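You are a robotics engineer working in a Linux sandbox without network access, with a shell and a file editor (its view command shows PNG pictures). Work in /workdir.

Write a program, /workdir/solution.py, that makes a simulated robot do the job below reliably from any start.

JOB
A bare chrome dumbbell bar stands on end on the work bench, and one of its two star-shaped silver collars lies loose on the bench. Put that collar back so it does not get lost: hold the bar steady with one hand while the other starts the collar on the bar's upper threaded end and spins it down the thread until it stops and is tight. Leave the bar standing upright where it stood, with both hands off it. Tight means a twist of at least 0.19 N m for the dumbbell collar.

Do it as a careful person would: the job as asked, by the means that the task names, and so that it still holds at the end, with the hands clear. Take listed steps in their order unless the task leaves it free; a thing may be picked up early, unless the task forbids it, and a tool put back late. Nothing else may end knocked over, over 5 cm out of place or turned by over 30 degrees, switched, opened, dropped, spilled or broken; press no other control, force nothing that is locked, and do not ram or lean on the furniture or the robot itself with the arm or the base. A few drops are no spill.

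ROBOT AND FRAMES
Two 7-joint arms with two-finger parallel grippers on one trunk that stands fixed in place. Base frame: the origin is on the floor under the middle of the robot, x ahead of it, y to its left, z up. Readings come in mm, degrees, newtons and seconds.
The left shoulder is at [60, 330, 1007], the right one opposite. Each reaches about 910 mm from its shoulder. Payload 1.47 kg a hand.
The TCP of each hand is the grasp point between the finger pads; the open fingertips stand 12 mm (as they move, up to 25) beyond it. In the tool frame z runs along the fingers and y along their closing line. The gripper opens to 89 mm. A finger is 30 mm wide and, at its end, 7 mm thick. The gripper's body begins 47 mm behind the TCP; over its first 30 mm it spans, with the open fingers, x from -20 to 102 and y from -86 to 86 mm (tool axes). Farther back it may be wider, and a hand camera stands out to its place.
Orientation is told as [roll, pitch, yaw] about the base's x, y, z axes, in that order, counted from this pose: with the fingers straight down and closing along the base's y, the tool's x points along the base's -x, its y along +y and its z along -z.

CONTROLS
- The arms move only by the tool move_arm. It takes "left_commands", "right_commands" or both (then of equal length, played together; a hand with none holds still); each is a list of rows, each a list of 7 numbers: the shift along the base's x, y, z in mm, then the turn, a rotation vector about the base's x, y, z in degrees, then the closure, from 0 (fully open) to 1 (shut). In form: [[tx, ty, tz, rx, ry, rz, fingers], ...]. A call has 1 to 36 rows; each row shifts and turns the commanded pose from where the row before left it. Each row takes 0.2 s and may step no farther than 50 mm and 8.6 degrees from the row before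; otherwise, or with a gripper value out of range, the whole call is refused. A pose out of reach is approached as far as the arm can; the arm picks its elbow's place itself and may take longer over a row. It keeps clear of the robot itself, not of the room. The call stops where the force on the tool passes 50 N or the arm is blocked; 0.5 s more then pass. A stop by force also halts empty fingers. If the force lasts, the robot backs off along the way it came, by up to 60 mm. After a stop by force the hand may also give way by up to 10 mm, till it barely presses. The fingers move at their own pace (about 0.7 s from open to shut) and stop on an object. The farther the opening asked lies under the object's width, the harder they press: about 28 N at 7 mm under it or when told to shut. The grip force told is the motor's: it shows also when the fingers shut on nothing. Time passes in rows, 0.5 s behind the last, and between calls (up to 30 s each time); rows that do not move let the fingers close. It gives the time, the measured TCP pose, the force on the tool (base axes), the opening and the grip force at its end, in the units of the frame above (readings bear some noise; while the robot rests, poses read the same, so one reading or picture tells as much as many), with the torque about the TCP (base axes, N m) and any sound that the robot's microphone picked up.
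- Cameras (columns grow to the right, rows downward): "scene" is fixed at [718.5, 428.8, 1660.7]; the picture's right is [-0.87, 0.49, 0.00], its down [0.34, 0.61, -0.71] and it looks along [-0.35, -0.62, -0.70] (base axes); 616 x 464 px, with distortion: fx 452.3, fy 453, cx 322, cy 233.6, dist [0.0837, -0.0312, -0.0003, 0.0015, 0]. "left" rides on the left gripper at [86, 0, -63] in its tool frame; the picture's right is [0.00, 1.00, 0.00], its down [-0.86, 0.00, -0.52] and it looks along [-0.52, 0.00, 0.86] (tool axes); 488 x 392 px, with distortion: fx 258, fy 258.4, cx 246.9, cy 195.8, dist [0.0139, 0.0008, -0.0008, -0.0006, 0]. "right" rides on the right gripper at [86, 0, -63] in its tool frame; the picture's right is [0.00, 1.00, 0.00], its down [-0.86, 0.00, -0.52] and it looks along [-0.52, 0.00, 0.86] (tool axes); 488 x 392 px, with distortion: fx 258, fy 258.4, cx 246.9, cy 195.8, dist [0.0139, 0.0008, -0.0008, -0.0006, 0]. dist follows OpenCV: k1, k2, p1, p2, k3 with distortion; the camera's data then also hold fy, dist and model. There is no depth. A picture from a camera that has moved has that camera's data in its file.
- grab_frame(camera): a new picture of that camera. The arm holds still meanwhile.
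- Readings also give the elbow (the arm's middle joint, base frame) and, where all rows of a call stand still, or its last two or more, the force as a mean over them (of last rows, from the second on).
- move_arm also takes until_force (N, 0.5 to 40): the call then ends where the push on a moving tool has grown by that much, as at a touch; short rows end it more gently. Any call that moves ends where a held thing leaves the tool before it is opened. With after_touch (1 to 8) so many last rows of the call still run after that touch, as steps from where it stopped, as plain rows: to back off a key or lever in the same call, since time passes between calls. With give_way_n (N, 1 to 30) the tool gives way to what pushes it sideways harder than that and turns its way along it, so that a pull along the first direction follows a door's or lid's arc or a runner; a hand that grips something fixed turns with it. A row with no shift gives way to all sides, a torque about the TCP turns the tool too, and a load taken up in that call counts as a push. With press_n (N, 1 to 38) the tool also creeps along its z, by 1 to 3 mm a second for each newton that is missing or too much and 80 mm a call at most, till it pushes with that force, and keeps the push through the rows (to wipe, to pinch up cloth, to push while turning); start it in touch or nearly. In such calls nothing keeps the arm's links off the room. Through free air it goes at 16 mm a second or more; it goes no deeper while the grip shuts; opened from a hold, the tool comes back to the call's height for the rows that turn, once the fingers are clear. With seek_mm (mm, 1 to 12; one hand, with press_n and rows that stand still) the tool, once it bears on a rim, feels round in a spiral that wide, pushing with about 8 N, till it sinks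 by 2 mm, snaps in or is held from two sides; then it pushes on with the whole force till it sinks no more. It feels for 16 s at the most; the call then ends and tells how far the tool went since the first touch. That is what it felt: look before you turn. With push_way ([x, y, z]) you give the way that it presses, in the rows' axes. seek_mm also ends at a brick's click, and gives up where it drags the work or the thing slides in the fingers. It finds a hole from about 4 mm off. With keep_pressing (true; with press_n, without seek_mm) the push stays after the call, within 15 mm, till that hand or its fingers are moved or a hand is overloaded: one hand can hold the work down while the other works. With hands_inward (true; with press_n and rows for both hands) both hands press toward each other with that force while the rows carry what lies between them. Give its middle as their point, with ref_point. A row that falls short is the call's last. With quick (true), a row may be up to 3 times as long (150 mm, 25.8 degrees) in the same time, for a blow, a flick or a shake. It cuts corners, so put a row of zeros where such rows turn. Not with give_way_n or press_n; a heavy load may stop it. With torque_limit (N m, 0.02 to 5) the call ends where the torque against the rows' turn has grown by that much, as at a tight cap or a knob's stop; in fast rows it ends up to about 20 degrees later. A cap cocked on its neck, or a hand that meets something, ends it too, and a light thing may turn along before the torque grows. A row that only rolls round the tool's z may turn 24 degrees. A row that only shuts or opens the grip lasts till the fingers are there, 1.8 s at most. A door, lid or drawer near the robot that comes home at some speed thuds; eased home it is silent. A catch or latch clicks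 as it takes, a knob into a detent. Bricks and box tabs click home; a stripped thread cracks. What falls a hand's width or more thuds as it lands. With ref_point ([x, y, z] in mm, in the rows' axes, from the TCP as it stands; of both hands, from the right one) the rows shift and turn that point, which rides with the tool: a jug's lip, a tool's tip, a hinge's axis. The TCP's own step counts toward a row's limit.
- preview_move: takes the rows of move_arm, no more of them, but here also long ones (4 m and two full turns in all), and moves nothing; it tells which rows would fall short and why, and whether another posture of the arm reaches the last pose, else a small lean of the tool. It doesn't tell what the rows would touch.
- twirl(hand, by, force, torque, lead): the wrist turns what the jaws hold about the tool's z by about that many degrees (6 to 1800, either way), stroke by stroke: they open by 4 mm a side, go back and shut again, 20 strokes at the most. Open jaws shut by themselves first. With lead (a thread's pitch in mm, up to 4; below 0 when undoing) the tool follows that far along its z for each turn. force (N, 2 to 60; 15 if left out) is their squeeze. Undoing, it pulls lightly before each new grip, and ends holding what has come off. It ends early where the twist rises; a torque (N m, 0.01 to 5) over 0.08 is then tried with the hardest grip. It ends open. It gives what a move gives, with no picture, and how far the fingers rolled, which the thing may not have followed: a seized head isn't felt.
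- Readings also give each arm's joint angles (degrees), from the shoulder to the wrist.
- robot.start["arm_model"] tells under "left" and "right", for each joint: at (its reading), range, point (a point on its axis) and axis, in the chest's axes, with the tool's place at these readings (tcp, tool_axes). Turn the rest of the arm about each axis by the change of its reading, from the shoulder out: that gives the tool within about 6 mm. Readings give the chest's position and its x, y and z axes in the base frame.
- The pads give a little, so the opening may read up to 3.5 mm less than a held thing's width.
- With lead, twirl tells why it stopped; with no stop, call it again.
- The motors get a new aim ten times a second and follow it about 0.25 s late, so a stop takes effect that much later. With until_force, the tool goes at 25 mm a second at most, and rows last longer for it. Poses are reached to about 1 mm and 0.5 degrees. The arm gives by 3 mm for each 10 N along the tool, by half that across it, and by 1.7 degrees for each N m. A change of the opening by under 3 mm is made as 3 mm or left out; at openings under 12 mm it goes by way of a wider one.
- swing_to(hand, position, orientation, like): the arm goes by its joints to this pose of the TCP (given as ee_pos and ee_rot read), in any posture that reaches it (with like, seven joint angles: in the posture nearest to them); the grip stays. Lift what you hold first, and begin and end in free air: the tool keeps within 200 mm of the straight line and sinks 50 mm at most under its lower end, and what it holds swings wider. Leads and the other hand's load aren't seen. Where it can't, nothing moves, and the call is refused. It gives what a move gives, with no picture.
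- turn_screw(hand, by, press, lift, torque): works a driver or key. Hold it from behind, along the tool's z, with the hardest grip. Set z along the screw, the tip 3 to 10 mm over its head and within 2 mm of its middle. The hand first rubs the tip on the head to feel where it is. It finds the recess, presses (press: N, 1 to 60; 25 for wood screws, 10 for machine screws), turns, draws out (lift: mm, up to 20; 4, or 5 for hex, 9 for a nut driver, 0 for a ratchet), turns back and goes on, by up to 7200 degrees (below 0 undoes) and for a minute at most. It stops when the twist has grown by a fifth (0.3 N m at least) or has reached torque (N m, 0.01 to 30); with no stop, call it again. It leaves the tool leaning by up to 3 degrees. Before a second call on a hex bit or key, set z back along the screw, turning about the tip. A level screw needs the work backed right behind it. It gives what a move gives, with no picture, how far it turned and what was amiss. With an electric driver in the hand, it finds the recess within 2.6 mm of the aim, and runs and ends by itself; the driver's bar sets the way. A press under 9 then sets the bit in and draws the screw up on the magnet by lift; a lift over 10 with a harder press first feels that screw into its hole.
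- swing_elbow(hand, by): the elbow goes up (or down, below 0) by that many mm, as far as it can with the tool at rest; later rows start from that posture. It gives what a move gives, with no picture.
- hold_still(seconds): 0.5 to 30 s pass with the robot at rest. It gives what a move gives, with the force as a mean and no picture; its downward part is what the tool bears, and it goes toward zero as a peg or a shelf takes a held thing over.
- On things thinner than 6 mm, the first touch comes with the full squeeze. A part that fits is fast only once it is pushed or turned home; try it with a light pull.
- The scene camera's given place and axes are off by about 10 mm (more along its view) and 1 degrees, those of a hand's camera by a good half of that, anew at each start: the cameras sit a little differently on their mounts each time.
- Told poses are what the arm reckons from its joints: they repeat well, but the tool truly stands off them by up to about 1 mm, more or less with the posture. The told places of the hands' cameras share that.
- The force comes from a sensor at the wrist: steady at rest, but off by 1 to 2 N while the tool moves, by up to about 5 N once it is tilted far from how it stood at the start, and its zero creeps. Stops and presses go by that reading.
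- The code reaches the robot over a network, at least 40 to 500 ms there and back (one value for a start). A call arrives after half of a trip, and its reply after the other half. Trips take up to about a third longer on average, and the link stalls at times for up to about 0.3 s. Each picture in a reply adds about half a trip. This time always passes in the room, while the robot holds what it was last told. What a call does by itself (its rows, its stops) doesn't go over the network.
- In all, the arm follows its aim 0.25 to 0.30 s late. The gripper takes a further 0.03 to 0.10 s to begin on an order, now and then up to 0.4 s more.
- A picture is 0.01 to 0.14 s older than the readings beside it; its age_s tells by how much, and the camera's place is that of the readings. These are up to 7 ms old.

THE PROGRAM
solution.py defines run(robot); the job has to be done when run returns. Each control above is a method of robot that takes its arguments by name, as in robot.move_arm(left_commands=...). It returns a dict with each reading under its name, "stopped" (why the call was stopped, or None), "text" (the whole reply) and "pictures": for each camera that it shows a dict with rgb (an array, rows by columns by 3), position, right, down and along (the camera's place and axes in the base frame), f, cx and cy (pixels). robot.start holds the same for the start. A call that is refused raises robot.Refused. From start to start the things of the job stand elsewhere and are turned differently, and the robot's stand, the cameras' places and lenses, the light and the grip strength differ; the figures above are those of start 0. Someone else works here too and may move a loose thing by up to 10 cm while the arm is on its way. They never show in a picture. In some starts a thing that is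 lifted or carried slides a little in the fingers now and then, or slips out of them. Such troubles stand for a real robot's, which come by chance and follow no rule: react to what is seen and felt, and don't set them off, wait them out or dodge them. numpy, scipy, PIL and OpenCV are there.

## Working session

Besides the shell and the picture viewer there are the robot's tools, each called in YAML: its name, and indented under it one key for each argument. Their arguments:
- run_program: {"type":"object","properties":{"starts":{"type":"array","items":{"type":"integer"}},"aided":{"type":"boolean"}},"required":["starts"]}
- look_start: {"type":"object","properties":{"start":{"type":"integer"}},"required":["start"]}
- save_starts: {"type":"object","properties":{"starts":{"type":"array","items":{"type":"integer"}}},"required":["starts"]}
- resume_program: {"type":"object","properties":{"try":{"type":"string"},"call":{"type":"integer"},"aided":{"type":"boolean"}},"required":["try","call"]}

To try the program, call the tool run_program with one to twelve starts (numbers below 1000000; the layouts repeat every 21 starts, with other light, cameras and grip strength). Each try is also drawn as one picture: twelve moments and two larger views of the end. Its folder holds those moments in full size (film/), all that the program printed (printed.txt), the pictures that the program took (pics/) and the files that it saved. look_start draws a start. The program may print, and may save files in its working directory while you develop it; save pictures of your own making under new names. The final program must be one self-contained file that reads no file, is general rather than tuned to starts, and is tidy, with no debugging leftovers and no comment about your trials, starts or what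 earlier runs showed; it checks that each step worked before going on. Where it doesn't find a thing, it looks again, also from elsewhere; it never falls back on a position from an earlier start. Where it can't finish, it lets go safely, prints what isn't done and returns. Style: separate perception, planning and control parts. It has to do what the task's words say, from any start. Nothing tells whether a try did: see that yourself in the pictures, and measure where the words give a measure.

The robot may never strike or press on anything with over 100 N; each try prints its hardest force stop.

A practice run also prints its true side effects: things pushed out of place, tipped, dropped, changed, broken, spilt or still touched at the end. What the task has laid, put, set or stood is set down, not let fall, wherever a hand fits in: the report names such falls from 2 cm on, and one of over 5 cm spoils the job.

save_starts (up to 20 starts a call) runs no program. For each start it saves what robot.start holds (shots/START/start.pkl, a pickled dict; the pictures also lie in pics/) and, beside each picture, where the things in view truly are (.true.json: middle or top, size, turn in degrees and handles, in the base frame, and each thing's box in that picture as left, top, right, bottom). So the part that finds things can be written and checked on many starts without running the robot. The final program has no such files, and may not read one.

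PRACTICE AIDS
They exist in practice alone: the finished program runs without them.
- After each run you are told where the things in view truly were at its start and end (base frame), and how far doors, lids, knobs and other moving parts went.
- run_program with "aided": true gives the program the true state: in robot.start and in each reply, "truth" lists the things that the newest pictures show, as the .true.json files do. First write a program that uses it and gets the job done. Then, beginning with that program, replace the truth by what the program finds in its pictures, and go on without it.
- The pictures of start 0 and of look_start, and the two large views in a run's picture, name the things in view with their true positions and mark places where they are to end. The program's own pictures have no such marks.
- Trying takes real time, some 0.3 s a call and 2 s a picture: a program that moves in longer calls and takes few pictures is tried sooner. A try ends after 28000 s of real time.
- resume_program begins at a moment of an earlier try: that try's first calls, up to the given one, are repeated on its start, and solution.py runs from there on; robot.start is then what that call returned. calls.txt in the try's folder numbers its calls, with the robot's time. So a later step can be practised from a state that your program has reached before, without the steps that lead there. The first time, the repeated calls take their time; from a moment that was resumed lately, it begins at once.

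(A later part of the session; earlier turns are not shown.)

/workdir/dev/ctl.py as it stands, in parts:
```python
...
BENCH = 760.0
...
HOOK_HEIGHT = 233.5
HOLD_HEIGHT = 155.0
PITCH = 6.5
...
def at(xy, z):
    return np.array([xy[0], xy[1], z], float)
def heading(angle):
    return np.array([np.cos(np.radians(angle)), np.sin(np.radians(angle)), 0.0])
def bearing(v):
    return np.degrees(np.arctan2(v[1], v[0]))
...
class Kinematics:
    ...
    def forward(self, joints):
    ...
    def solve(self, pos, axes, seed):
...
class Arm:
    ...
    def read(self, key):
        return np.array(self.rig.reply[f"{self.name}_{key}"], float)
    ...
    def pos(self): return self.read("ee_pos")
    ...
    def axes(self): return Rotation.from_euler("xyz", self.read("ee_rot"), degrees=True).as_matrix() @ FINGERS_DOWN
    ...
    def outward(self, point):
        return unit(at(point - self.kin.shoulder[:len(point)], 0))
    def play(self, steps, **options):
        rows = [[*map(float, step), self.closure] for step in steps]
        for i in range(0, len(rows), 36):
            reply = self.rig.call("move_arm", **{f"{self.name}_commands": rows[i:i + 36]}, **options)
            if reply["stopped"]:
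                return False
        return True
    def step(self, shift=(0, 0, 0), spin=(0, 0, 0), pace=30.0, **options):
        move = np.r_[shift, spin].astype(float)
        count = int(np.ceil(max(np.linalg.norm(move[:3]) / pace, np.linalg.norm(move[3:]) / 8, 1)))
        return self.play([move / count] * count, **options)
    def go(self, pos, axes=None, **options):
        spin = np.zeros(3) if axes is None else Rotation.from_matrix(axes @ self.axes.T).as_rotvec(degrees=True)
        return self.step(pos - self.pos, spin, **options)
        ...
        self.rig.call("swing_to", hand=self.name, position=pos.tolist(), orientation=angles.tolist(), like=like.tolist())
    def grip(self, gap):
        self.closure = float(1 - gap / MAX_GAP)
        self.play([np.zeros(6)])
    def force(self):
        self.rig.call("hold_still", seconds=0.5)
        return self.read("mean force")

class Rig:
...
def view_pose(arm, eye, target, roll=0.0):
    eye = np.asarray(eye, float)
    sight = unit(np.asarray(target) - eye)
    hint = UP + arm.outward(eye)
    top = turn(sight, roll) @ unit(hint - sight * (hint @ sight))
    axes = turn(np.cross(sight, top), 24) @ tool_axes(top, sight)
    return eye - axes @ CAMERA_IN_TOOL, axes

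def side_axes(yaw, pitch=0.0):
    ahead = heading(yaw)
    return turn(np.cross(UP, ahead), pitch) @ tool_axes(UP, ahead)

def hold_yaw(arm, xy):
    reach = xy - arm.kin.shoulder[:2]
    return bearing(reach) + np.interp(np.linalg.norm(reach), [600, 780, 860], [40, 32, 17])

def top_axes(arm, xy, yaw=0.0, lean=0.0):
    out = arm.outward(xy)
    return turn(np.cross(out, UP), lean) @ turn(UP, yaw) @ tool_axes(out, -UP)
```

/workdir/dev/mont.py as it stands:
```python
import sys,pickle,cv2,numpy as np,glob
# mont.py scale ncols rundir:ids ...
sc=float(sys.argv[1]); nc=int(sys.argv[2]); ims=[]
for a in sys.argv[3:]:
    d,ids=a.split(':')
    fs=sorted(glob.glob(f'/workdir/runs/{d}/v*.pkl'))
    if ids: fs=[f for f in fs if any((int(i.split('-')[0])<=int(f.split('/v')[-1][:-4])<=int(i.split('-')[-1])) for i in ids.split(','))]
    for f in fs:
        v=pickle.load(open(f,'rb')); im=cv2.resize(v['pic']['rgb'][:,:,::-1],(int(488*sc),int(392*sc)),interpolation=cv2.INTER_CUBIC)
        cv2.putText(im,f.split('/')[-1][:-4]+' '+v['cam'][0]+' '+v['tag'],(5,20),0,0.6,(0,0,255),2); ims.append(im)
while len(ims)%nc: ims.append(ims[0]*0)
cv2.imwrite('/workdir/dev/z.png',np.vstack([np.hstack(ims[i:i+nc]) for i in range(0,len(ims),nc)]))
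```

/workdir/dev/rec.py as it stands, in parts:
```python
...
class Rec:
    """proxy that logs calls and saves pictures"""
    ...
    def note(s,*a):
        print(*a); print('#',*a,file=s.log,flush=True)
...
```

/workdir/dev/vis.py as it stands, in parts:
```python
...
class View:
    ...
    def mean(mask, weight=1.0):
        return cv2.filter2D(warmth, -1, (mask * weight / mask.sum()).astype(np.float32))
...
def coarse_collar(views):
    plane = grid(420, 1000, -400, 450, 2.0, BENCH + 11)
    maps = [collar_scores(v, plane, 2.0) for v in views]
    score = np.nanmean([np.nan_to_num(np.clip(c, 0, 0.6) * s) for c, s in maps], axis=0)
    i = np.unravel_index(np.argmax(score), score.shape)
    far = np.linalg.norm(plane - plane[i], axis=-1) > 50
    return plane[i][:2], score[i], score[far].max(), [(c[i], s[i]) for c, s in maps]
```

View /workdir/dev/z.png

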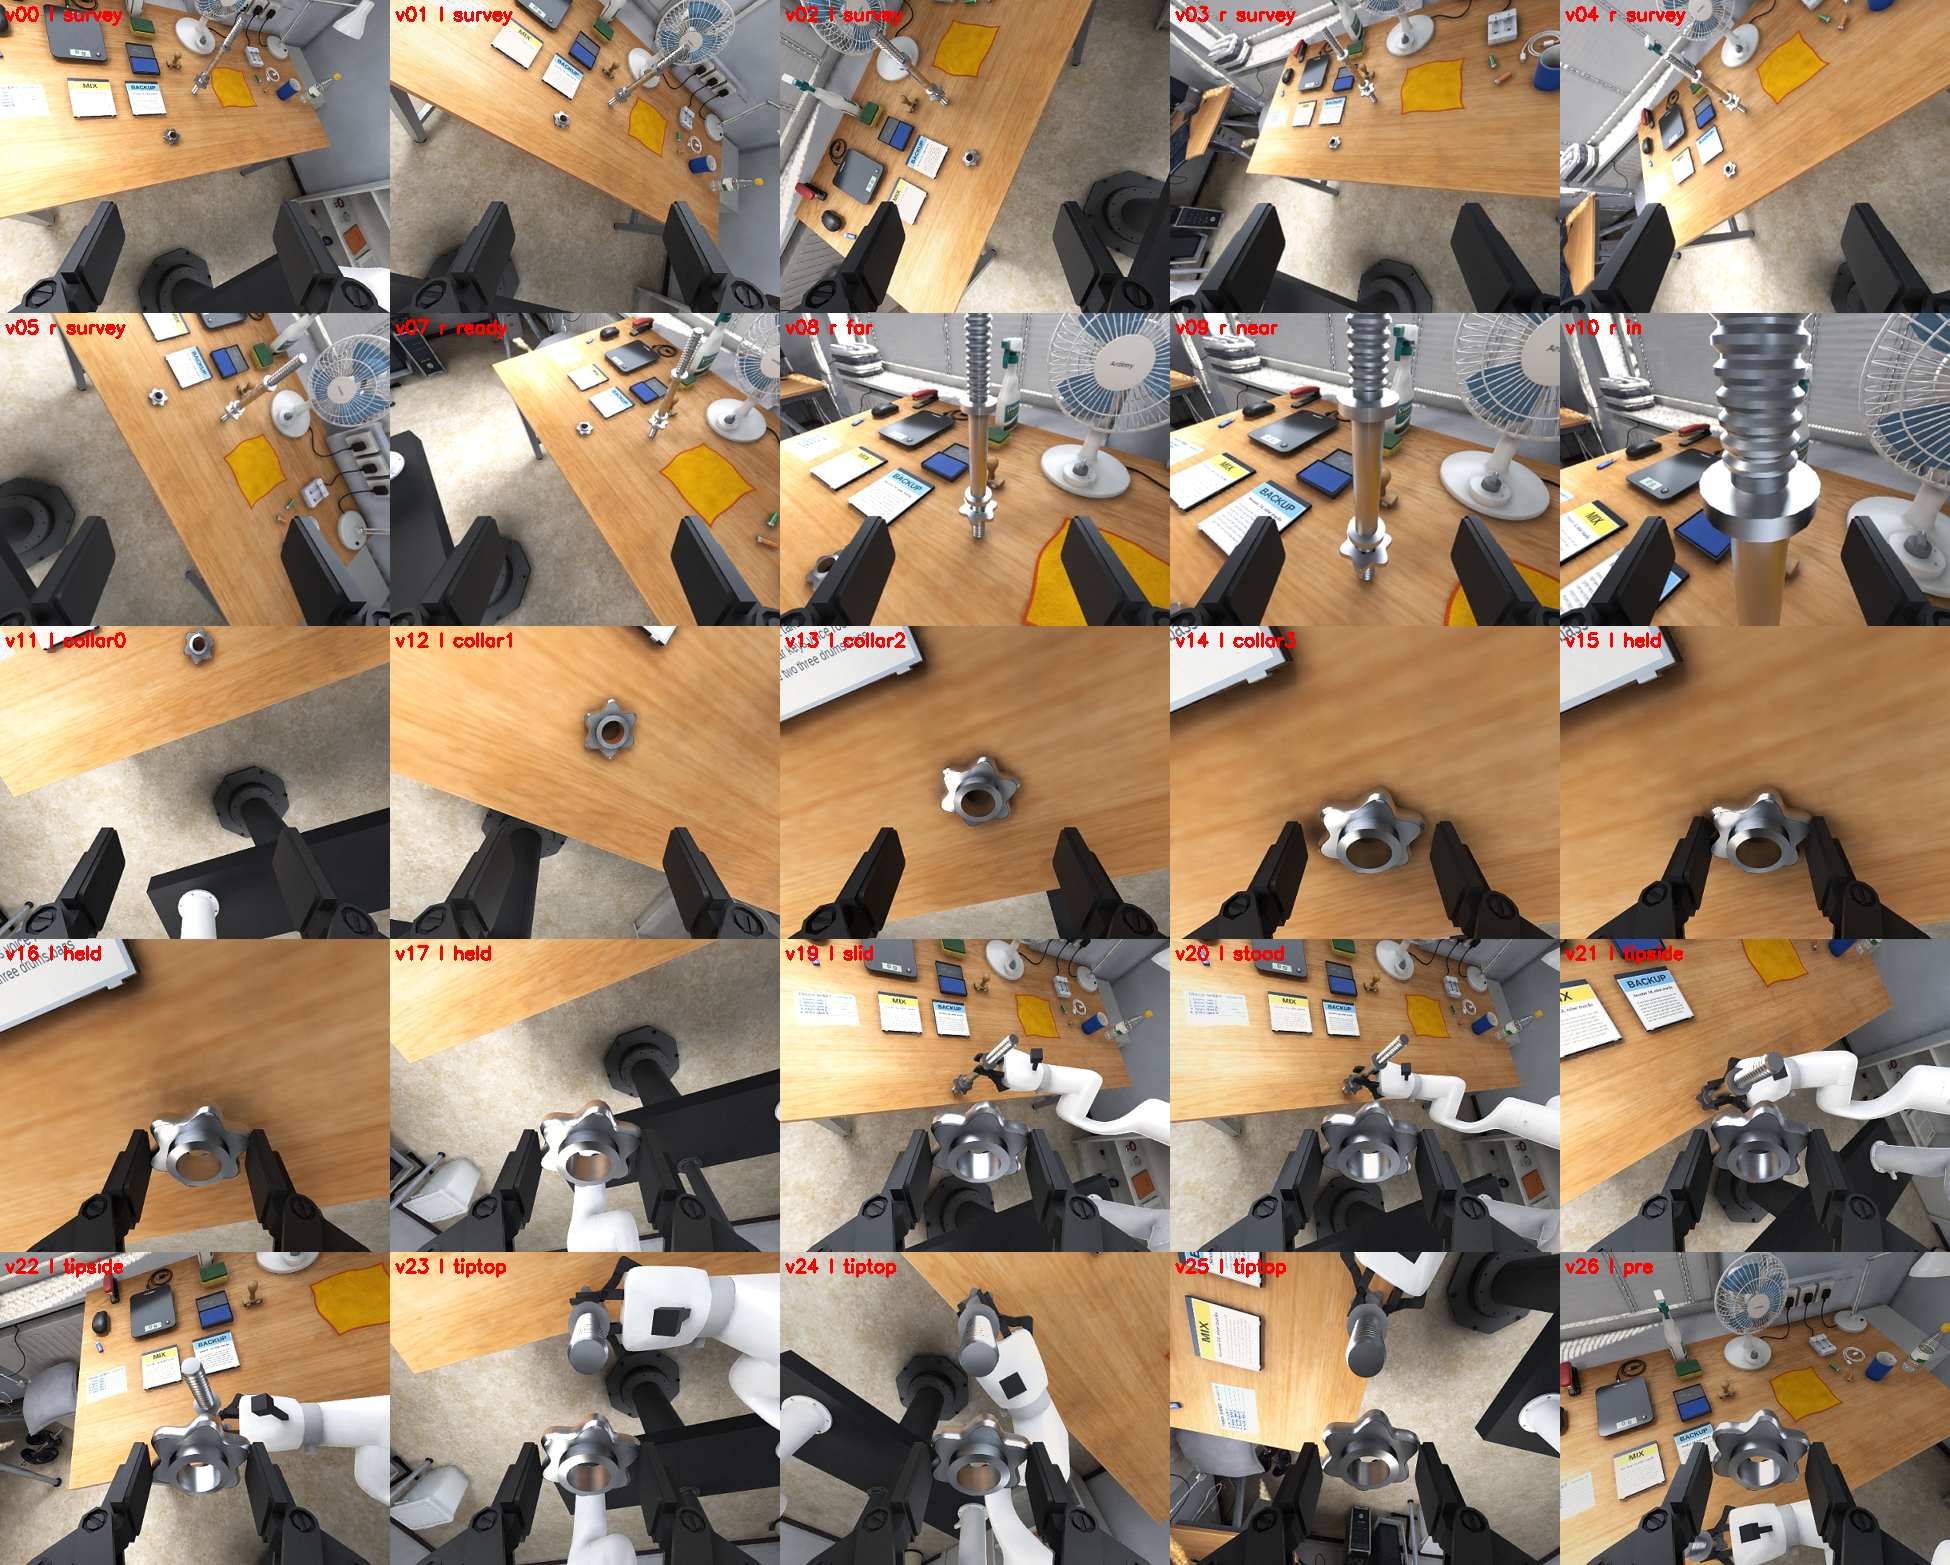

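```bash
cd /workdir && grep -v "^     truth" runs/015_start0/log.txt | sed -n '1,8p' | cut -c1-190; for s in 0 9; do echo; grep -B2 -A5 "press_n" runs/015_start$s/log.txt | grep " r p=" | cut -c1-150; done; python -c "
import pickle
s=pickle.load(open('runs/015_start0/start.pkl','rb')); print(s['left_joint angles'],s['left_ee_pos'])"; cat runs/015_start0/calls.txt | head -3 | cut -c1-400
```

```text
1 swing 0  t=6.4 l p=[434.3, 357.1, 1323.3] F=[0.1, 0.1, -0.2] T=[-0.03, -0.02, -0.04] gap=88.8 g=0.0 q=[-20, -6, -14, 77, -129, -85, 146]
2 grab left v00 survey
3 move_ 7  t=8.8 l p=[355.4, 192.4, 1291.3] F=[-0.1, 0.0, -0.5] T=[-0.03, -0.08, 0.0] gap=88.8 g=0.2 q=[-81, -57, 21, 104, -110, -95, 176]
     ['left hand out of reach, approached as far as the arm can: row 7 (row 7: joint 6, 7 at its end (1 is at the shoulder); short by 21.0 mm and 4.0 degrees)']
4 grab left v01 survey
5 move_ 12  t=12.1 l p=[468.5, 151.8, 1320.7] F=[0.6, 0.3, -1.0] T=[-0.09, -0.02, -0.06] gap=88.8 g=0.0 q=[-130, -20, 105, 48, -120, -95, 112]
6 grab left v02 survey
7 move_ 8  t=14.5 l p=[434.8, 355.8, 1324.0] F=[-0.1, 0.5, -0.4] T=[-0.08, -0.07, -0.07] gap=88.8 g=0.0 q=[-137, 14, 121, 75, -147, -77, 158]

48 move_ 36 {'press_n': 13, 'push_way': [0, 0, 1]} t=75.8 r p=[545.6, -107.5, 994.3] F=[0.4, -0.1, -15.6] T=[0.01, -0.01, 0.02] gap=23.2 g=28.5 q=[12,
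49 hold_ 0 {'seconds': 0.5} t=76.9 r p=[545.6, -107.6, 994.3] F=[0.17, -0.07, -15.53] T=[0.03, 0.0, 0.01] gap=23.2 g=28.0 q=[12, 4, -8, 141, 118, 72, 
50 move_ 6  t=78.8 r p=[546.7, -107.8, 994.3] F=[-1.4, -0.7, 1.2] T=[0.03, 0.24, 0.03] gap=23.2 g=28.1 q=[12, 4, -8, 140, 118, 72, -149]
53 move_ 36 {'press_n': 13, 'push_way': [0, 0, 1]} t=87.9 r p=[552.4, 61.0, 1067.3] F=[0.2, -0.1, -15.6] T=[0.01, 0.01, 0.0] gap=23.2 g=27.7 q=[21, 11
54 hold_ 0 {'seconds': 0.5} t=89.0 r p=[552.5, 60.6, 1067.2] F=[0.18, -0.11, -15.64] T=[0.02, 0.01, 0.01] gap=23.2 g=27.6 q=[21, 11, 2, 120, 115, 63, 
55 move_ 6  t=91.7 r p=[553.6, 60.6, 1065.5] F=[0.4, -0.1, -15.7] T=[0.03, 0.0, 0.02] gap=23.2 g=28.3 q=[21, 11, 2, 119, 115, 63, -136]
89 move_ 1  t=134.0 r p=[552.8, 61.1, 994.2] F=[-0.18, -0.02, -0.27] T=[0.03, 0.03, 0.02] gap=23.2 g=28.0 q=[20, 19, 2, 120, 118, 68, -145]
90 move_ 36 {'press_n': 13, 'push_way': [0, 0, 1]} t=141.9 r p=[546.2, -107.7, 994.3] F=[0.3, 0.6, -13.3] T=[0.14, -0.04, 0.0] gap=23.2 g=28.4 q=[9, 5
91 hold_ 0 {'seconds': 0.5} t=143.0 r p=[546.2, -107.8, 994.2] F=[0.16, 0.56, -13.47] T=[0.08, -0.01, 0.0] gap=23.2 g=28.1 q=[9, 4, -6, 140, 117, 72, 
95 move_ 36 {'press_n': 13, 'push_way': [0, 0, 1]} t=154.0 r p=[539.0, -276.8, 1068.3] F=[0.4, -0.1, -15.6] T=[0.01, 0.0, 0.02] gap=23.2 g=27.8 q=[-2,
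96 hold_ 0 {'seconds': 0.5} t=155.1 r p=[539.1, -276.6, 1068.3] F=[0.25, -0.05, -15.63] T=[0.0, -0.01, 0.02] gap=23.2 g=27.8 q=[-1, -14, -16, 147, 106

48 move_ 36 {'press_n': 13, 'push_way': [0, 0, 1]} t=83.3 r p=[758.3, 67.5, 994.1] F=[-1.4, -0.6, -13.3] T=[-0.04, -0.21, -0.31] gap=23.1 g=27.5 q=[23
49 hold_ 0 {'seconds': 0.5} t=84.5 r p=[758.5, 67.2, 994.1] F=[-1.72, -0.51, -13.02] T=[-0.02, -0.15, -0.3] gap=23.1 g=27.5 q=[23, 43, 0, 81, 131, 46,
50 move_ 5  t=86.2 r p=[758.5, 67.0, 994.1] F=[-2.6, -0.7, -3.0] T=[-0.07, -0.01, -0.33] gap=23.1 g=27.7 q=[23, 43, 0, 81, 131, 46, -141]
55 move_ 36 {'press_n': 13, 'push_way': [0, 0, 1]} t=98.5 r p=[604.0, 192.8, 994.1] F=[-1.8, 0.1, -12.4] T=[-0.01, -0.19, -0.41] gap=23.1 g=28.3 q=[29
56 hold_ 0 {'seconds': 0.5} t=99.6 r p=[604.1, 192.6, 994.1] F=[-1.78, 0.21, -12.72] T=[0.1, -0.14, -0.38] gap=23.1 g=28.0 q=[29, 37, 6, 93, 122, 54, 
57 move_ 5  t=101.3 r p=[604.3, 193.1, 994.1] F=[-2.6, -0.7, -7.8] T=[-0.05, 0.0, -0.4] gap=23.1 g=28.0 q=[29, 37, 6, 93, 122, 54, -141]
86 move_ 1  t=142.3 r p=[604.4, 192.8, 994.1] F=[-2.9, -0.27, -1.1] T=[0.07, -0.01, -0.37] gap=23.1 g=27.4 q=[28, 37, 7, 93, 122, 54, -142]
87 move_ 36 {'press_n': 13, 'push_way': [0, 0, 1]} t=150.2 r p=[758.5, 66.8, 994.1] F=[-3.1, 0.2, -12.6] T=[0.12, 0.07, -0.33] gap=23.1 g=27.8 q=[22, 
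88 hold_ 0 {'seconds': 0.5} t=151.3 r p=[758.4, 67.1, 994.1] F=[-2.96, 0.12, -12.77] T=[0.09, 0.04, -0.32] gap=23.1 g=27.7 q=[22, 43, 1, 81, 130, 46, 
89 move_ 4  t=152.8 r p=[757.9, 67.5, 994.2] F=[-3.7, 0.1, -3.2] T=[0.07, 0.18, -0.34] gap=23.1 g=28.1 q=[22, 43, 1, 81, 130, 46, -141]
96 move_ 36 {'press_n': 13, 'push_way': [0, 0, 1]} t=167.1 r p=[912.5, -57.9, 994.1] F=[-3.4, 0.1, -11.7] T=[0.1, 0.16, -0.2] gap=23.1 g=27.8 q=[18, 6
97 hold_ 0 {'seconds': 0.5} t=168.2 r p=[912.4, -57.7, 994.1] F=[-3.2, 0.15, -11.58] T=[0.1, 0.1, -0.22] gap=23.1 g=27.7 q=[18, 68, -6, 38, 132, 26, -
98 move_ 4  t=169.8 r p=[912.9, -58.2, 994.1] F=[-3.8, 0.3, -10.5] T=[0.11, 0.18, -0.24] gap=23.1 g=27.8 q=[18, 68, -6, 38, 132, 26, -129]
[40.2, -7.5, 5.8, 74.4, 0.8, 113.0, -133.8] [315.9, 55.7, 1263.5]
1 6.4 s swing_to
2 6.6 s grab_frame
3 8.8 s move_arm
```

```bash
cd /workdir && python - <<'E'
s=open('dev/ctl.py').read()
s=s.replace('''    def grip(self, gap):''','''    def unfold(self, pos, axes, seed):
        now, goal = self.read("joint angles"), self.kin.solve(pos, axes, seed)
        count = int(np.abs(goal - now).sum() / 4) + 1
        poses = [self.kin.forward(now + (goal - now) * t)[:2] for t in np.linspace(0, 1, count + 1)]
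        steps, last = [], poses[0]
        def diff(a, b):
            return np.r_[b[0] - a[0], Rotation.from_matrix(b[1] @ a[1].T).as_rotvec(degrees=True)]
        for before, pose in zip(poses, poses[1:]):
            d = diff(last, pose)
            if np.linalg.norm(d[:3]) > 35 or np.linalg.norm(d[3:]) > 8:
                steps.append(diff(last, before)); last = before
        self.play(steps + [diff(last, poses[-1])])
    def grip(self, gap):''')
open('dev/ctl.py','w').write(s)
E
cat > solution.py <<'E'
import sys
sys.path.insert(0,'/workdir/dev')
from vis import *
from rec import Rec
SURVEY={'right':([((460,-430,1420),0),((440,-260,1300),55),((500,-120,1420),-45)],(720,-100,850)),
        'left':([((480,400,1420),0),((440,260,1300),-55),((500,120,1420),45)],(720,0,800))}
THREAD=True
def run(robot):
    rb=Rec(robot); rig=Rig(rb); L,R=rig.left,rig.right
    V=[]
    def look(a,tag):
        rb.tag=tag; n=a if isinstance(a,str) else a.name; V.append(View(rb.grab_frame(camera=n)['pictures'][n]))
    def bar(): return np.array(rb.truth['bar']['centre'][:2])
    def col(): return np.array(rb.truth['collar']['centre'][:2]) if 'collar' in rb.truth else coarse_collar(V[:3])[0]
    def tr(tag): rb.note(tag,[(a,b['centre'],b['tilt']) for a,b in rb.truth.items()])
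    for a in (L,R):
        eyes,T=SURVEY[a.name]
        for i,(C,r) in enumerate(eyes):
            p,ax=view_pose(a,C,T,r)
            if i==0: a.unfold(p,ax,[a.side*bearing(a.outward(p)),-20,0,90,10,70,0])
            else: a.go(p,ax)
            look(a,'survey')
        if a is L: a.go(*view_pose(a,eyes[0][0],T))
    b=bar(); c=col()
    sh=R.kin.shoulder[:2]; d=np.linalg.norm(b-sh); v=sh+(b-sh)*min(1,520/d)
    y0=hold_yaw(R,v); yaw=hold_yaw(R,b)
    p=at(v,BENCH+500)-180*heading(y0)
    R.unfold(p,side_axes(y0,30),[y0-70,-30,-10,125,55,80,-80]); look(R,'ready')
    R.go(at(p,BENCH+260),side_axes(y0,10))
    R.go(at(b,BENCH+260)-180*heading(yaw),side_axes(yaw,10)); look(R,'far')
    b=bar()
    R.go(at(b,BENCH+215)-80*heading(yaw),side_axes(yaw)); look(R,'near')
    b=bar()
    R.go(at(b,BENCH+215),pace=15); look(R,'in')
    R.grip(32)
    def hook():
        R.go(at(R.pos,BENCH+HOOK_HEIGHT-4),pace=10); f0=R.force()
        R.step([0,0,9],pace=0.7,until_force=2.5)
        R.grip(0); return f0[2]
    f0=hook(); look(R,'hooked')
    def bear(want,f0):
        for i in range(6):
            load=f0-R.force()[2]
            if abs(load-want)<0.8: break
            R.step([0,0,0.85*(want-load)/3.3],pace=1)
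    def slide(to,want,f0):
        a=R.pos[:2]; dy=hold_yaw(R,to)-bearing(R.axes[:,2]); n=int(np.ceil(np.linalg.norm(to-a)/60))
        w=np.sin(np.linspace(0,np.pi,10)[1:-1]); w/=w.sum()
        bear(want,f0); loads=[]; dz=0
        for k in range(n):
            mv=np.r_[(to-a)/n,dz,0,0,dy/n]
            R.play([mv*x for x in w]+[np.zeros(6)]*3)
            load=f0-R.read('mean force')[2]; loads.append(load); dz=0.8*(want-load)/3.3
        bear(0,f0); look(L,'slid'); rb.note('loads',np.array(loads),'tilt',rb.truth['bar']['tilt'],'off',bar()-to)
    edge=c[0]-170; lsh=L.kin.shoulder[:2]
    spot=np.array([edge+55,max(330-np.sqrt(max(0,562**2-(edge+55-60)**2)),60)])
    home=R.pos[:2].copy()
    def seg(p,a,b):
        t=np.clip((p-a)@(b-a)/((b-a)@(b-a)),0,1); return np.linalg.norm(a+t*(b-a)-p)
    def watch(xy):
        r=heading(hold_yaw(R,xy)+75)
        eye=at(xy,BENCH+600)+260*r
        reach=eye[:2]-lsh; eye[:2]=lsh+reach*min(1,600/np.linalg.norm(reach))
        L.go(*view_pose(L,eye,at(xy,BENCH+230)-40*r))
    if seg(b,lsh,c)<150:
        park=b+np.array([0,-1])*(165-seg(b,lsh,c)); watch(park); slide(park,13,f0)
    c=col(); out=L.outward(c); dc=np.linalg.norm(c-lsh)
    L.go(at(c,BENCH+400)-out*max(150,dc-480),top_axes(L,c,0,25)); look(L,'collar0')
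    L.go(at(c,BENCH+160)-out*max(50,dc-640),top_axes(L,c,60,10)); look(L,'collar1')
    c=col()
    L.go(at(c,BENCH+70)-out*max(0,dc-700),top_axes(L,c)); look(L,'collar2')
    c=col(); L.grip(76); L.go(at(c,BENCH+55)); L.go(at(c,BENCH+25),pace=8); look(L,'collar3'); L.grip(0); look(L,'held')
    L.step([0,0,30],pace=10)
    L.go(at(c,BENCH+430)-out*max(150,dc-480)); look(L,'held'); tr('picked')
    watch(spot); slide(spot,13,f0)
    def settle():
        R.grip(29); R.step([0,0,-4],pace=2); R.force()
    settle()
    R.go(at(R.pos,BENCH+HOLD_HEIGHT),pace=10); R.grip(0); look(L,'stood'); tr('low')
    t=bar(); out=L.outward(t)
    L.go(at(t,BENCH+430)-55*out,top_axes(L,t))
    for yw in (-90,0,90):
        ax=top_axes(L,t,yw); L.go(at(t,BENCH+410)-55*ax[:,0],ax); look(L,'tiptop')
    if THREAD and L.gap>50:
        ax=top_axes(L,t,130); L.go(at(t,BENCH+400),ax); look(L,'over')
        cc=np.array(rb.truth['collar']['centre']); L.go(at(L.pos[:2]+bar()-cc[:2],BENCH+395)); fl=L.force()
        L.step([0,0,-20],pace=1,until_force=4); rb.note('touch',L.pos,L.force()-fl); z0=L.pos[2]
        def twist(a,**k):
            return L.step([0,0,-a*PITCH/360],[0,0,-a],**k)
        twist(96); rb.note('turned',L.pos,L.force()-fl)
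        L.step([0,0,3],pace=1); rb.note('pull',L.pos,L.force()-fl); pull=(L.force()-fl)[2]; L.step([0,0,-3],pace=1)
        if pull<-3:
            twist(164); done=260; floor=None; xy=L.pos[:2]; top=z0-25
            while done<5000:
                L.grip(72); L.play([[0,0,0,0,0,260/11]]*11)
                z=z0-4-done*PITCH/360
                if floor is None and z-5<top-42:
                    L.go(at(xy,top-42),pace=3); L.step([0,0,-10],pace=0.7,until_force=3); floor=L.pos[2]+0.8; rb.note('floor',floor,top)
                if floor: z=max(z,floor+4.7)
                L.go(at(xy,z),ax,pace=3); L.grip(0); a0=L.read('joint angles')[6]
                ok=twist(260,torque_limit=0.17); done+=a0-L.read('joint angles')[6]
                if not ok: rb.note('stop at',done,L.pos,L.force()-fl); break
            L.grip(72); L.go(at(xy,floor+1.2)); L.play([[0,0,0,0,0,(a0-L.read('joint angles')[6]-40)/11]]*11)
            def tq():
                o=[]
                for i in range(4): L.force(); o.append([L.read('ft_torque')[2],R.read('ft_torque')[2]])
                return np.mean(o,0)
            t0=tq(); L.grip(0); T=[]
            for i in range(22):
                twist(4); T.append(tq()-t0)
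                if T[-1][0]>0.3: break
            rb.note('twist',(np.array(T).T*100).round().astype(int).tolist(),'gap',L.gap)
            L.grip(76); tr('tight')
        L.go(at(L.pos,BENCH+400),pace=15); look(L,'done')
    L.go(at(t,BENCH+430)-55*out,top_axes(L,t,50)); 
    watch(home)
    R.grip(30); f0=hook(); slide(home,14,f0); settle(); R.grip(89)
    R.step(-120*R.axes[:,2],pace=15); look(L,'end'); look(R,'end'); tr('end')
E
```

```text
(no output)
```

run_program:
  starts: [0,1]
  aided: true

```text
start 0: the program ran to its end; ended at 173 s after 117 calls; force stops 0; side effects: none; picture: runs/016_start0/film.png
truly, at the start (base frame, mm): lower dumbbell middle [540.0, -277.0, 940.0], turned -178.0 degrees
truly, at the end (base frame, mm): lower dumbbell middle [535.0, -280.0, 940.0], turned -178.0 degrees; dumbbell collar middle [535.0, -280.0, 830.0], turned -178.0 degrees
truly, parts that move: backup disc case lid turns from 0 (shut) to 170 (open) degrees: -0 at the start, -0 to -0 on the way, -0 at the end; mix disc case lid turns from 0 (shut) to 170 (open) degrees: -0 at the start, -0 to -0 on the way, -0 at the end
picked [('bar', [540.0, -277.0, 940.0], 0), ('collar', [664.0, 75.0, 769.0], 0)]
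loads [ 9.9 14.3 13.6 13.  13.  12.3] tilt 1 off [ 0.  -1.9]
low [('bar', [554.0, 59.0, 940.0], 0), ('collar', [664.0, 75.0, 769.0], 0)]
loads [13.8 14.4 14.5 15.4 15.2 15. ] tilt 0 off [-3.8 -2.4]
end [('bar', [535.0, -280.0, 940.0], 0), ('collar', [664.0, 75.0, 769.0], 0)]

start 1: the program ran to its end; ended at 514 s after 249 calls; force stops 0; side effects: none; picture: runs/016_start1/film.png
truly, at the start (base frame, mm): lower dumbbell middle [883.0, -73.0, 940.0], turned 0.0 degrees
truly, at the end (base frame, mm): lower dumbbell middle [879.0, -73.0, 940.0], turned -16.0 degrees; dumbbell collar middle [879.0, -73.0, 1050.0], turned 60.0 degrees; dumbbell collar middle [879.0, -73.0, 830.0], turned -16.0 degrees; duster middle [894.0, -235.0, 761.0], its own corners [[783.0, -355.0, 761.0], [999.0, -349.0, 763.0], [996.0, -131.0, 764.0], [781.0, -135.0, 762.0]], 100% lying open; rubber stamp middle [1000.0, 50.0, 799.0], turned -90.0 degrees; desk fan vanes middle [1143.0, -120.0, 1025.0], turned to -0.0 degrees (shut 0.0, open 180.0); desk fan speed dial middle [1115.0, -120.0, 807.0], turned to 0.0 degrees (shut 0.0, open 120.0); rechargeable cell middle [950.0, -433.0, 767.0], turned 12.0 degrees; backup disc case lid middle [830.0, 210.0, 770.0], turned to -0.0 degrees (shut 0.0, open 170.0); desk fan middle [1185.0, -120.0, 959.0], turned -90.0 degrees; backup disc middle [828.0, 210.0, 765.0], turned -90.0 degrees; backup disc case middle [836.0, 210.0, 764.0], turned -90.0 degrees; ink pad middle [1015.0, 180.0, 768.0], turned -90.0 degrees
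truly, parts that move: desk fan vanes turns from 0 (shut) to 180 (open) degrees: -0 at the start, -0 to -0 on the way, -0 at the end; desk fan speed dial turns from 0 (shut) to 120 (open) degrees: 0 at the start, 0 to 0 on the way, 0 at the end; backup disc case lid turns from 0 (shut) to 170 (open) degrees: -0 at the start, -0 to -0 on the way, -0 at the end; spray bottle trigger turns from 0 (shut) to 20 (open) degrees: -0 at the start, -0 to -0 on the way, -0 at the end; mix disc case lid turns from 0 (shut) to 170 (open) degrees: -0 at the start, -0 to -0 on the way, -0 at the end; kitchen scale tare button slides from 0 (shut) to 2 (open) mm: -0 at the start, -0 to -0 on the way, -0 at the end
picked [('bar', [883.0, -73.0, 940.0], 0), ('collar', [521.0, 195.0, 1173.0], 0)]
loads [12.1 13.3 13.2 14.2 14.5 14.9] tilt 0 off [ 1. -1.]
low [('bar', [552.0, 59.0, 940.0], 0), ('collar', [350.0, 167.0, 1248.0], 63)]
touch [ 551.4   59.6 1144.1] [-0.5  0.2  1.4]
turned [ 552.5   59.3 1142.4] [-0.7  0.3 -2.5]
pull [ 553.2   59.3 1142.4] [ -1.    0.4 -10.7]
floor 1074.1 1119.1
stop at 4168.599999999999 [ 552.    59.1 1076.4] [ 1.  -0.2  1.8]
twist [[13, 17, 19, 19, 27, 33], [-10, -20, -18, -18, -21, -30]] gap 59.7
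tight [('bar', [552.0, 60.0, 940.0], 0), ('collar', [552.0, 60.0, 1050.0], 0)]
loads [10.2 12.1 11.7 12.3 11.9 11.7] tilt 1 off [-0.8  1.3]
end [('bar', [879.0, -73.0, 940.0], 0), ('collar', [879.0, -73.0, 1050.0], 0)]
```

```bash
cd /workdir && sed -n '/collar0/,/picked/p' runs/016_start0/log.txt | cut -c1-170; sed -n '/floor/,/tight/p' runs/016_start1/log.txt | grep -v "hold_\|truth" | cut -c1-170 | tail -22;  python dev/mont.py 0.8 5 016_start0:11-17 016_start1:17-26
```

```text
30 grab left v11 collar0
31 move_ 10  t=49.7 l p=[625.7, 70.7, 919.9] F=[0.6, 0.0, 0.5] T=[0.0, 0.07, -0.01] gap=88.8 g=0.2 q=[3, 26, 26, 95, -15, 51, 69]
32 grab left v12 collar1
33 move_ 8  t=52.1 l p=[668.7, 49.7, 829.9] F=[0.2, 0.0, 0.5] T=[0.0, 0.03, 0.01] gap=88.8 g=0.0 q=[6, 53, 32, 68, -27, 66, 13]
34 grab left v13 collar2
35 move_ 1  t=53.4 l p=[668.8, 50.8, 829.6] F=[0.05, 0.18, 0.04] T=[-0.01, 0.0, 0.0] gap=76.0 g=0.0 q=[6, 53, 32, 68, -27, 66, 13]
36 move_ 1  t=54.2 l p=[670.4, 48.8, 815.7] F=[0.3, 0.6, 0.2] T=[-0.09, 0.03, 0.0] gap=76.0 g=0.1 q=[6, 54, 31, 68, -28, 65, 13]
37 move_ 4  t=55.7 l p=[670.1, 50.5, 784.6] F=[0.5, 0.0, 0.4] T=[-0.01, 0.07, 0.0] gap=76.0 g=0.0 q=[6, 56, 30, 69, -28, 62, 14]
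38 grab left v14 collar3
39 move_ 1  t=57.7 l p=[669.8, 50.2, 784.6] F=[0.45, 0.18, 0.14] T=[-0.06, 0.05, 0.0] gap=59.5 g=27.9 q=[6, 56, 30, 69, -28, 62, 14]
40 grab left v15 held
41 move_ 3  t=59.1 l p=[669.6, 50.8, 813.7] F=[0.2, 0.2, -1.5] T=[-0.02, 0.01, 0.0] gap=59.5 g=27.4 q=[6, 54, 31, 68, -27, 65, 13]
     truth [('bar', [540.0, -277.0, 940.0], -178.0, 0), ('collar', [670.0, 51.0, 798.0], 0.0, 0)]
42 move_ 15  t=61.2 l p=[614.0, 76.2, 935.2] F=[0.3, 0.2, 0.5] T=[-0.04, 0.04, 0.01] gap=0.0 g=21.3 q=[-3, 34, 37, 83, -21, 71, 12]
    STOPPED stopped in row 5 (left hand): the held thing left the tool; the commanded pose is now the 
     truth [('bar', [540.0, -277.0, 940.0], -178.0, 0), ('collar', [664.0, 75.0, 769.0], -6.0, 0)]
43 grab left v16 held
# picked [('bar', [540.0, -277.0, 940.0], 0), ('collar', [664.0, 75.0, 769.0], 0)]
170 move_ 1  t=387.7 l p=[552.1, 59.9, 1078.0] F=[-0.86, 0.21, 1.02] T=[-0.06, 0.0, -0.06] gap=59.9 g=27.2 q=[19, 18, 13, 76, -4, 87, 132]
171 move_ 33 {'torque_limit': 0.17} t=395.1 l p=[552.5, 59.8, 1073.5] F=[-1.8, -0.6, 0.9] T=[-0.04, 0.07, -0.03] gap=59.9 g=27.5 q=[-8, 24, 50, 76, -18, 88, -119]
172 move_ 1  t=396.3 l p=[552.6, 60.1, 1075.3] F=[-0.13, 0.2, -0.03] T=[-0.08, 0.06, -0.03] gap=72.1 g=0.0 q=[-8, 24, 50, 76, -18, 88, -119]
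173 move_ 11  t=399.3 l p=[552.5, 60.5, 1075.1] F=[0.4, 0.5, 1.0] T=[-0.07, 0.07, -0.03] gap=72.1 g=0.1 q=[19, 18, 12, 76, -4, 86, 132]
174 move_ 2  t=400.5 l p=[552.3, 59.9, 1078.1] F=[0.3, 0.1, 0.7] T=[-0.02, 0.04, -0.03] gap=72.1 g=0.0 q=[19, 18, 12, 76, -4, 87, 132]
175 move_ 1  t=402.5 l p=[552.2, 59.7, 1079.5] F=[-1.07, 0.83, 2.83] T=[-0.09, 0.23, -0.06] gap=59.7 g=27.7 q=[19, 18, 12, 76, -3, 87, 132]
176 move_ 33 {'torque_limit': 0.17} t=407.5 l p=[552.0, 59.1, 1076.4] F=[0.9, 0.4, 1.3] T=[-0.04, 0.02, -0.32] gap=59.7 g=27.3 q=[4, 20, 32, 76, -11, 86, -20]
    STOPPED stopped in row 21 (left hand): the torque grew by the amount asked; the commanded pose is 
# stop at 4168.599999999999 [ 552.    59.1 1076.4] [ 1.  -0.2  1.8]
178 move_ 1  t=409.9 l p=[552.0, 59.2, 1076.4] F=[0.44, 0.42, 0.92] T=[-0.05, 0.05, -0.03] gap=72.1 g=0.0 q=[4, 20, 32, 76, -10, 86, -20]
179 move_ 1  t=411.0 l p=[553.1, 59.8, 1075.3] F=[0.3, 0.3, 0.8] T=[-0.03, 0.04, -0.03] gap=72.1 g=0.1 q=[4, 20, 32, 76, -11, 86, -20]
180 move_ 11  t=413.9 l p=[552.4, 59.7, 1075.8] F=[0.3, 0.0, 0.8] T=[-0.01, 0.04, -0.03] gap=72.1 g=0.0 q=[16, 18, 17, 76, -5, 86, 89]
185 move_ 1  t=421.1 l p=[552.1, 59.8, 1075.8] F=[0.05, 0.62, 1.01] T=[-0.12, 0.03, -0.11] gap=59.9 g=27.8 q=[16, 18, 17, 76, -5, 86, 88]
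186 move_ 1  t=422.1 l p=[552.1, 59.8, 1075.8] F=[-0.5, 0.6, 3.3] T=[0.0, 0.09, 0.24] gap=59.9 g=27.8 q=[15, 18, 17, 76, -5, 86, 85]
191 move_ 1  t=428.0 l p=[552.0, 59.9, 1075.7] F=[0.0, 0.5, 4.1] T=[0.04, 0.13, 0.33] gap=59.9 g=27.7 q=[15, 18, 18, 77, -6, 86, 81]
196 move_ 1  t=433.9 l p=[551.9, 59.9, 1075.6] F=[0.3, 0.0, 4.2] T=[0.04, 0.07, 0.32] gap=59.9 g=27.2 q=[15, 18, 18, 77, -6, 86, 78]
201 move_ 1  t=439.9 l p=[552.3, 60.2, 1075.3] F=[-0.4, 0.3, 3.1] T=[-0.03, 0.01, 0.25] gap=59.7 g=28.0 q=[14, 18, 18, 77, -6, 86, 73]
206 move_ 1  t=445.9 l p=[552.5, 59.8, 1075.3] F=[-0.4, 0.8, 2.8] T=[-0.06, 0.03, 0.44] gap=59.7 g=27.6 q=[14, 18, 19, 77, -6, 86, 70]
211 move_ 1  t=452.0 l p=[552.3, 60.2, 1075.3] F=[0.3, 0.4, 1.8] T=[-0.05, 0.06, 0.53] gap=59.7 g=27.7 q=[14, 18, 19, 77, -6, 86, 66]
# twist [[13, 17, 19, 19, 27, 33], [-10, -20, -18, -18, -21, -30]] gap 59.7
216 move_ 1  t=458.3 l p=[552.3, 60.2, 1075.3] F=[-0.08, 0.4, 0.79] T=[-0.07, 0.0, -0.02] gap=75.9 g=0.1 q=[14, 18, 19, 77, -6, 86, 65]
# tight [('bar', [552.0, 60.0, 940.0], 0), ('collar', [552.0, 60.0, 1050.0], 0)]
```

View /workdir/dev/z.png

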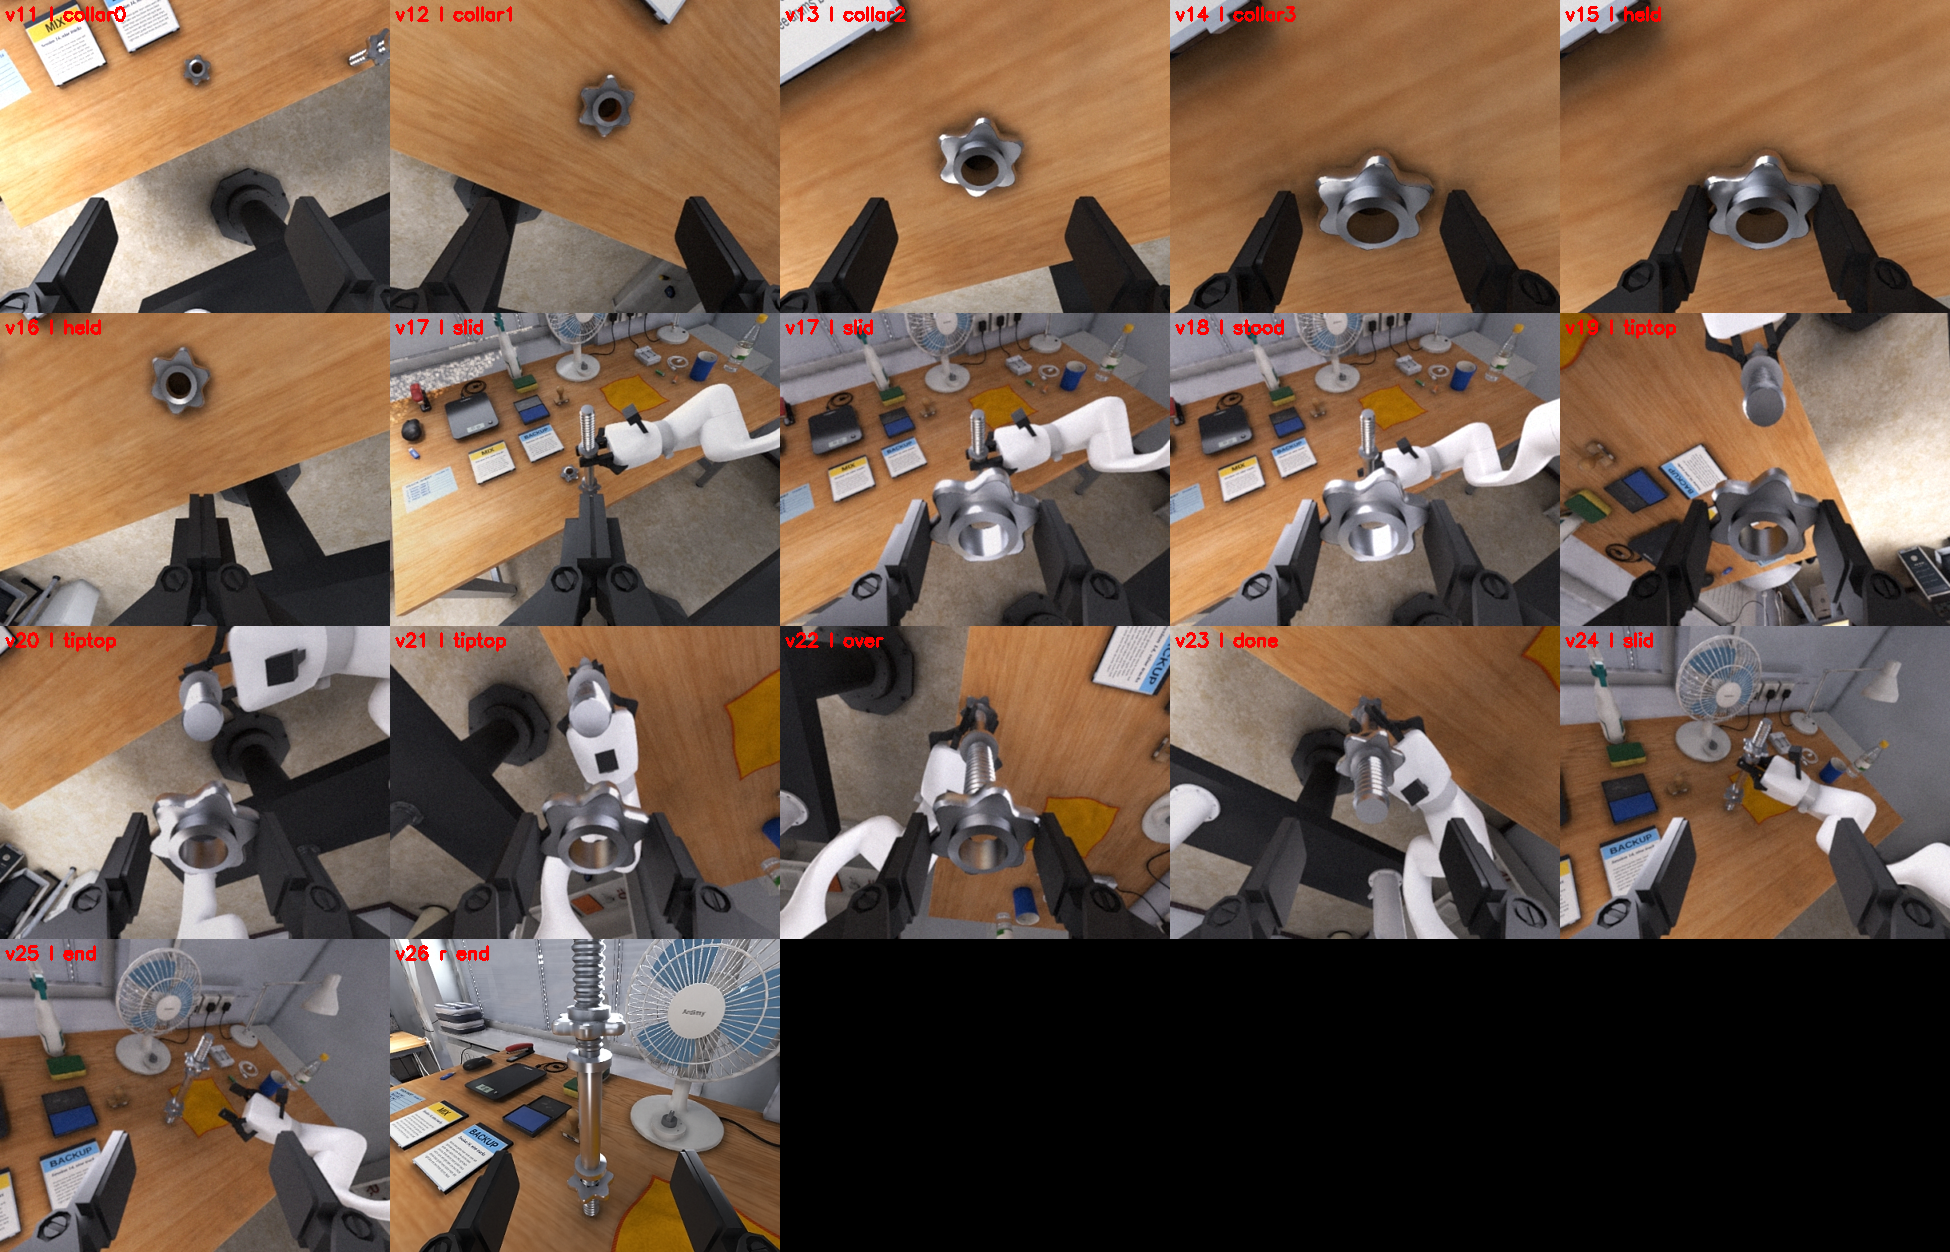

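```bash
cd /workdir && python - <<'E'
s=open('solution.py').read()
old=s[s.index("    c=col(); out=L.outward(c)"):s.index("    watch(spot); slide(spot")]
new='''    for attempt in range(3):
        c=col(); out=L.outward(c); dc=np.linalg.norm(c-lsh); L.grip(89)
        L.go(at(c,BENCH+400)-out*max(150,dc-480),top_axes(L,c,0,35)); look(L,'collar0')
        c=col(); out=L.outward(c); dc=np.linalg.norm(c-lsh)
        L.go(at(c,BENCH+160)-out*max(50,dc-640),top_axes(L,c,70,10)); look(L,'collar1')
        c=col()
        L.go(at(c,BENCH+70)-out*max(0,dc-700),top_axes(L,c)); look(L,'collar2')
        c=col(); L.grip(76); L.go(at(c,BENCH+55)); L.go(at(c,BENCH+25),pace=8); look(L,'collar3'); L.grip(0); look(L,'held0')
        L.step([0,0,30],pace=10)
        L.go(at(c,BENCH+430)-out*max(150,dc-480)); look(L,'held'); tr('picked')
        if L.gap>50: break
'''
s=s.replace(old,new).replace("THREAD=True","THREAD=False").replace("at(xy,BENCH+230)-40*r","at(xy,BENCH+30)")
s=s.replace("    watch(home)\n","    watch(home); look(L,'held'); rb.note('gap',L.gap,L.pos,L.axes[:,2]*100,np.array(rb.truth['collar']['centre'])); \n").replace("slide(home,14,f0)","slide(home,13,f0)")
open('solution.py','w').write(s)
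E
```

```text
(no output)
```

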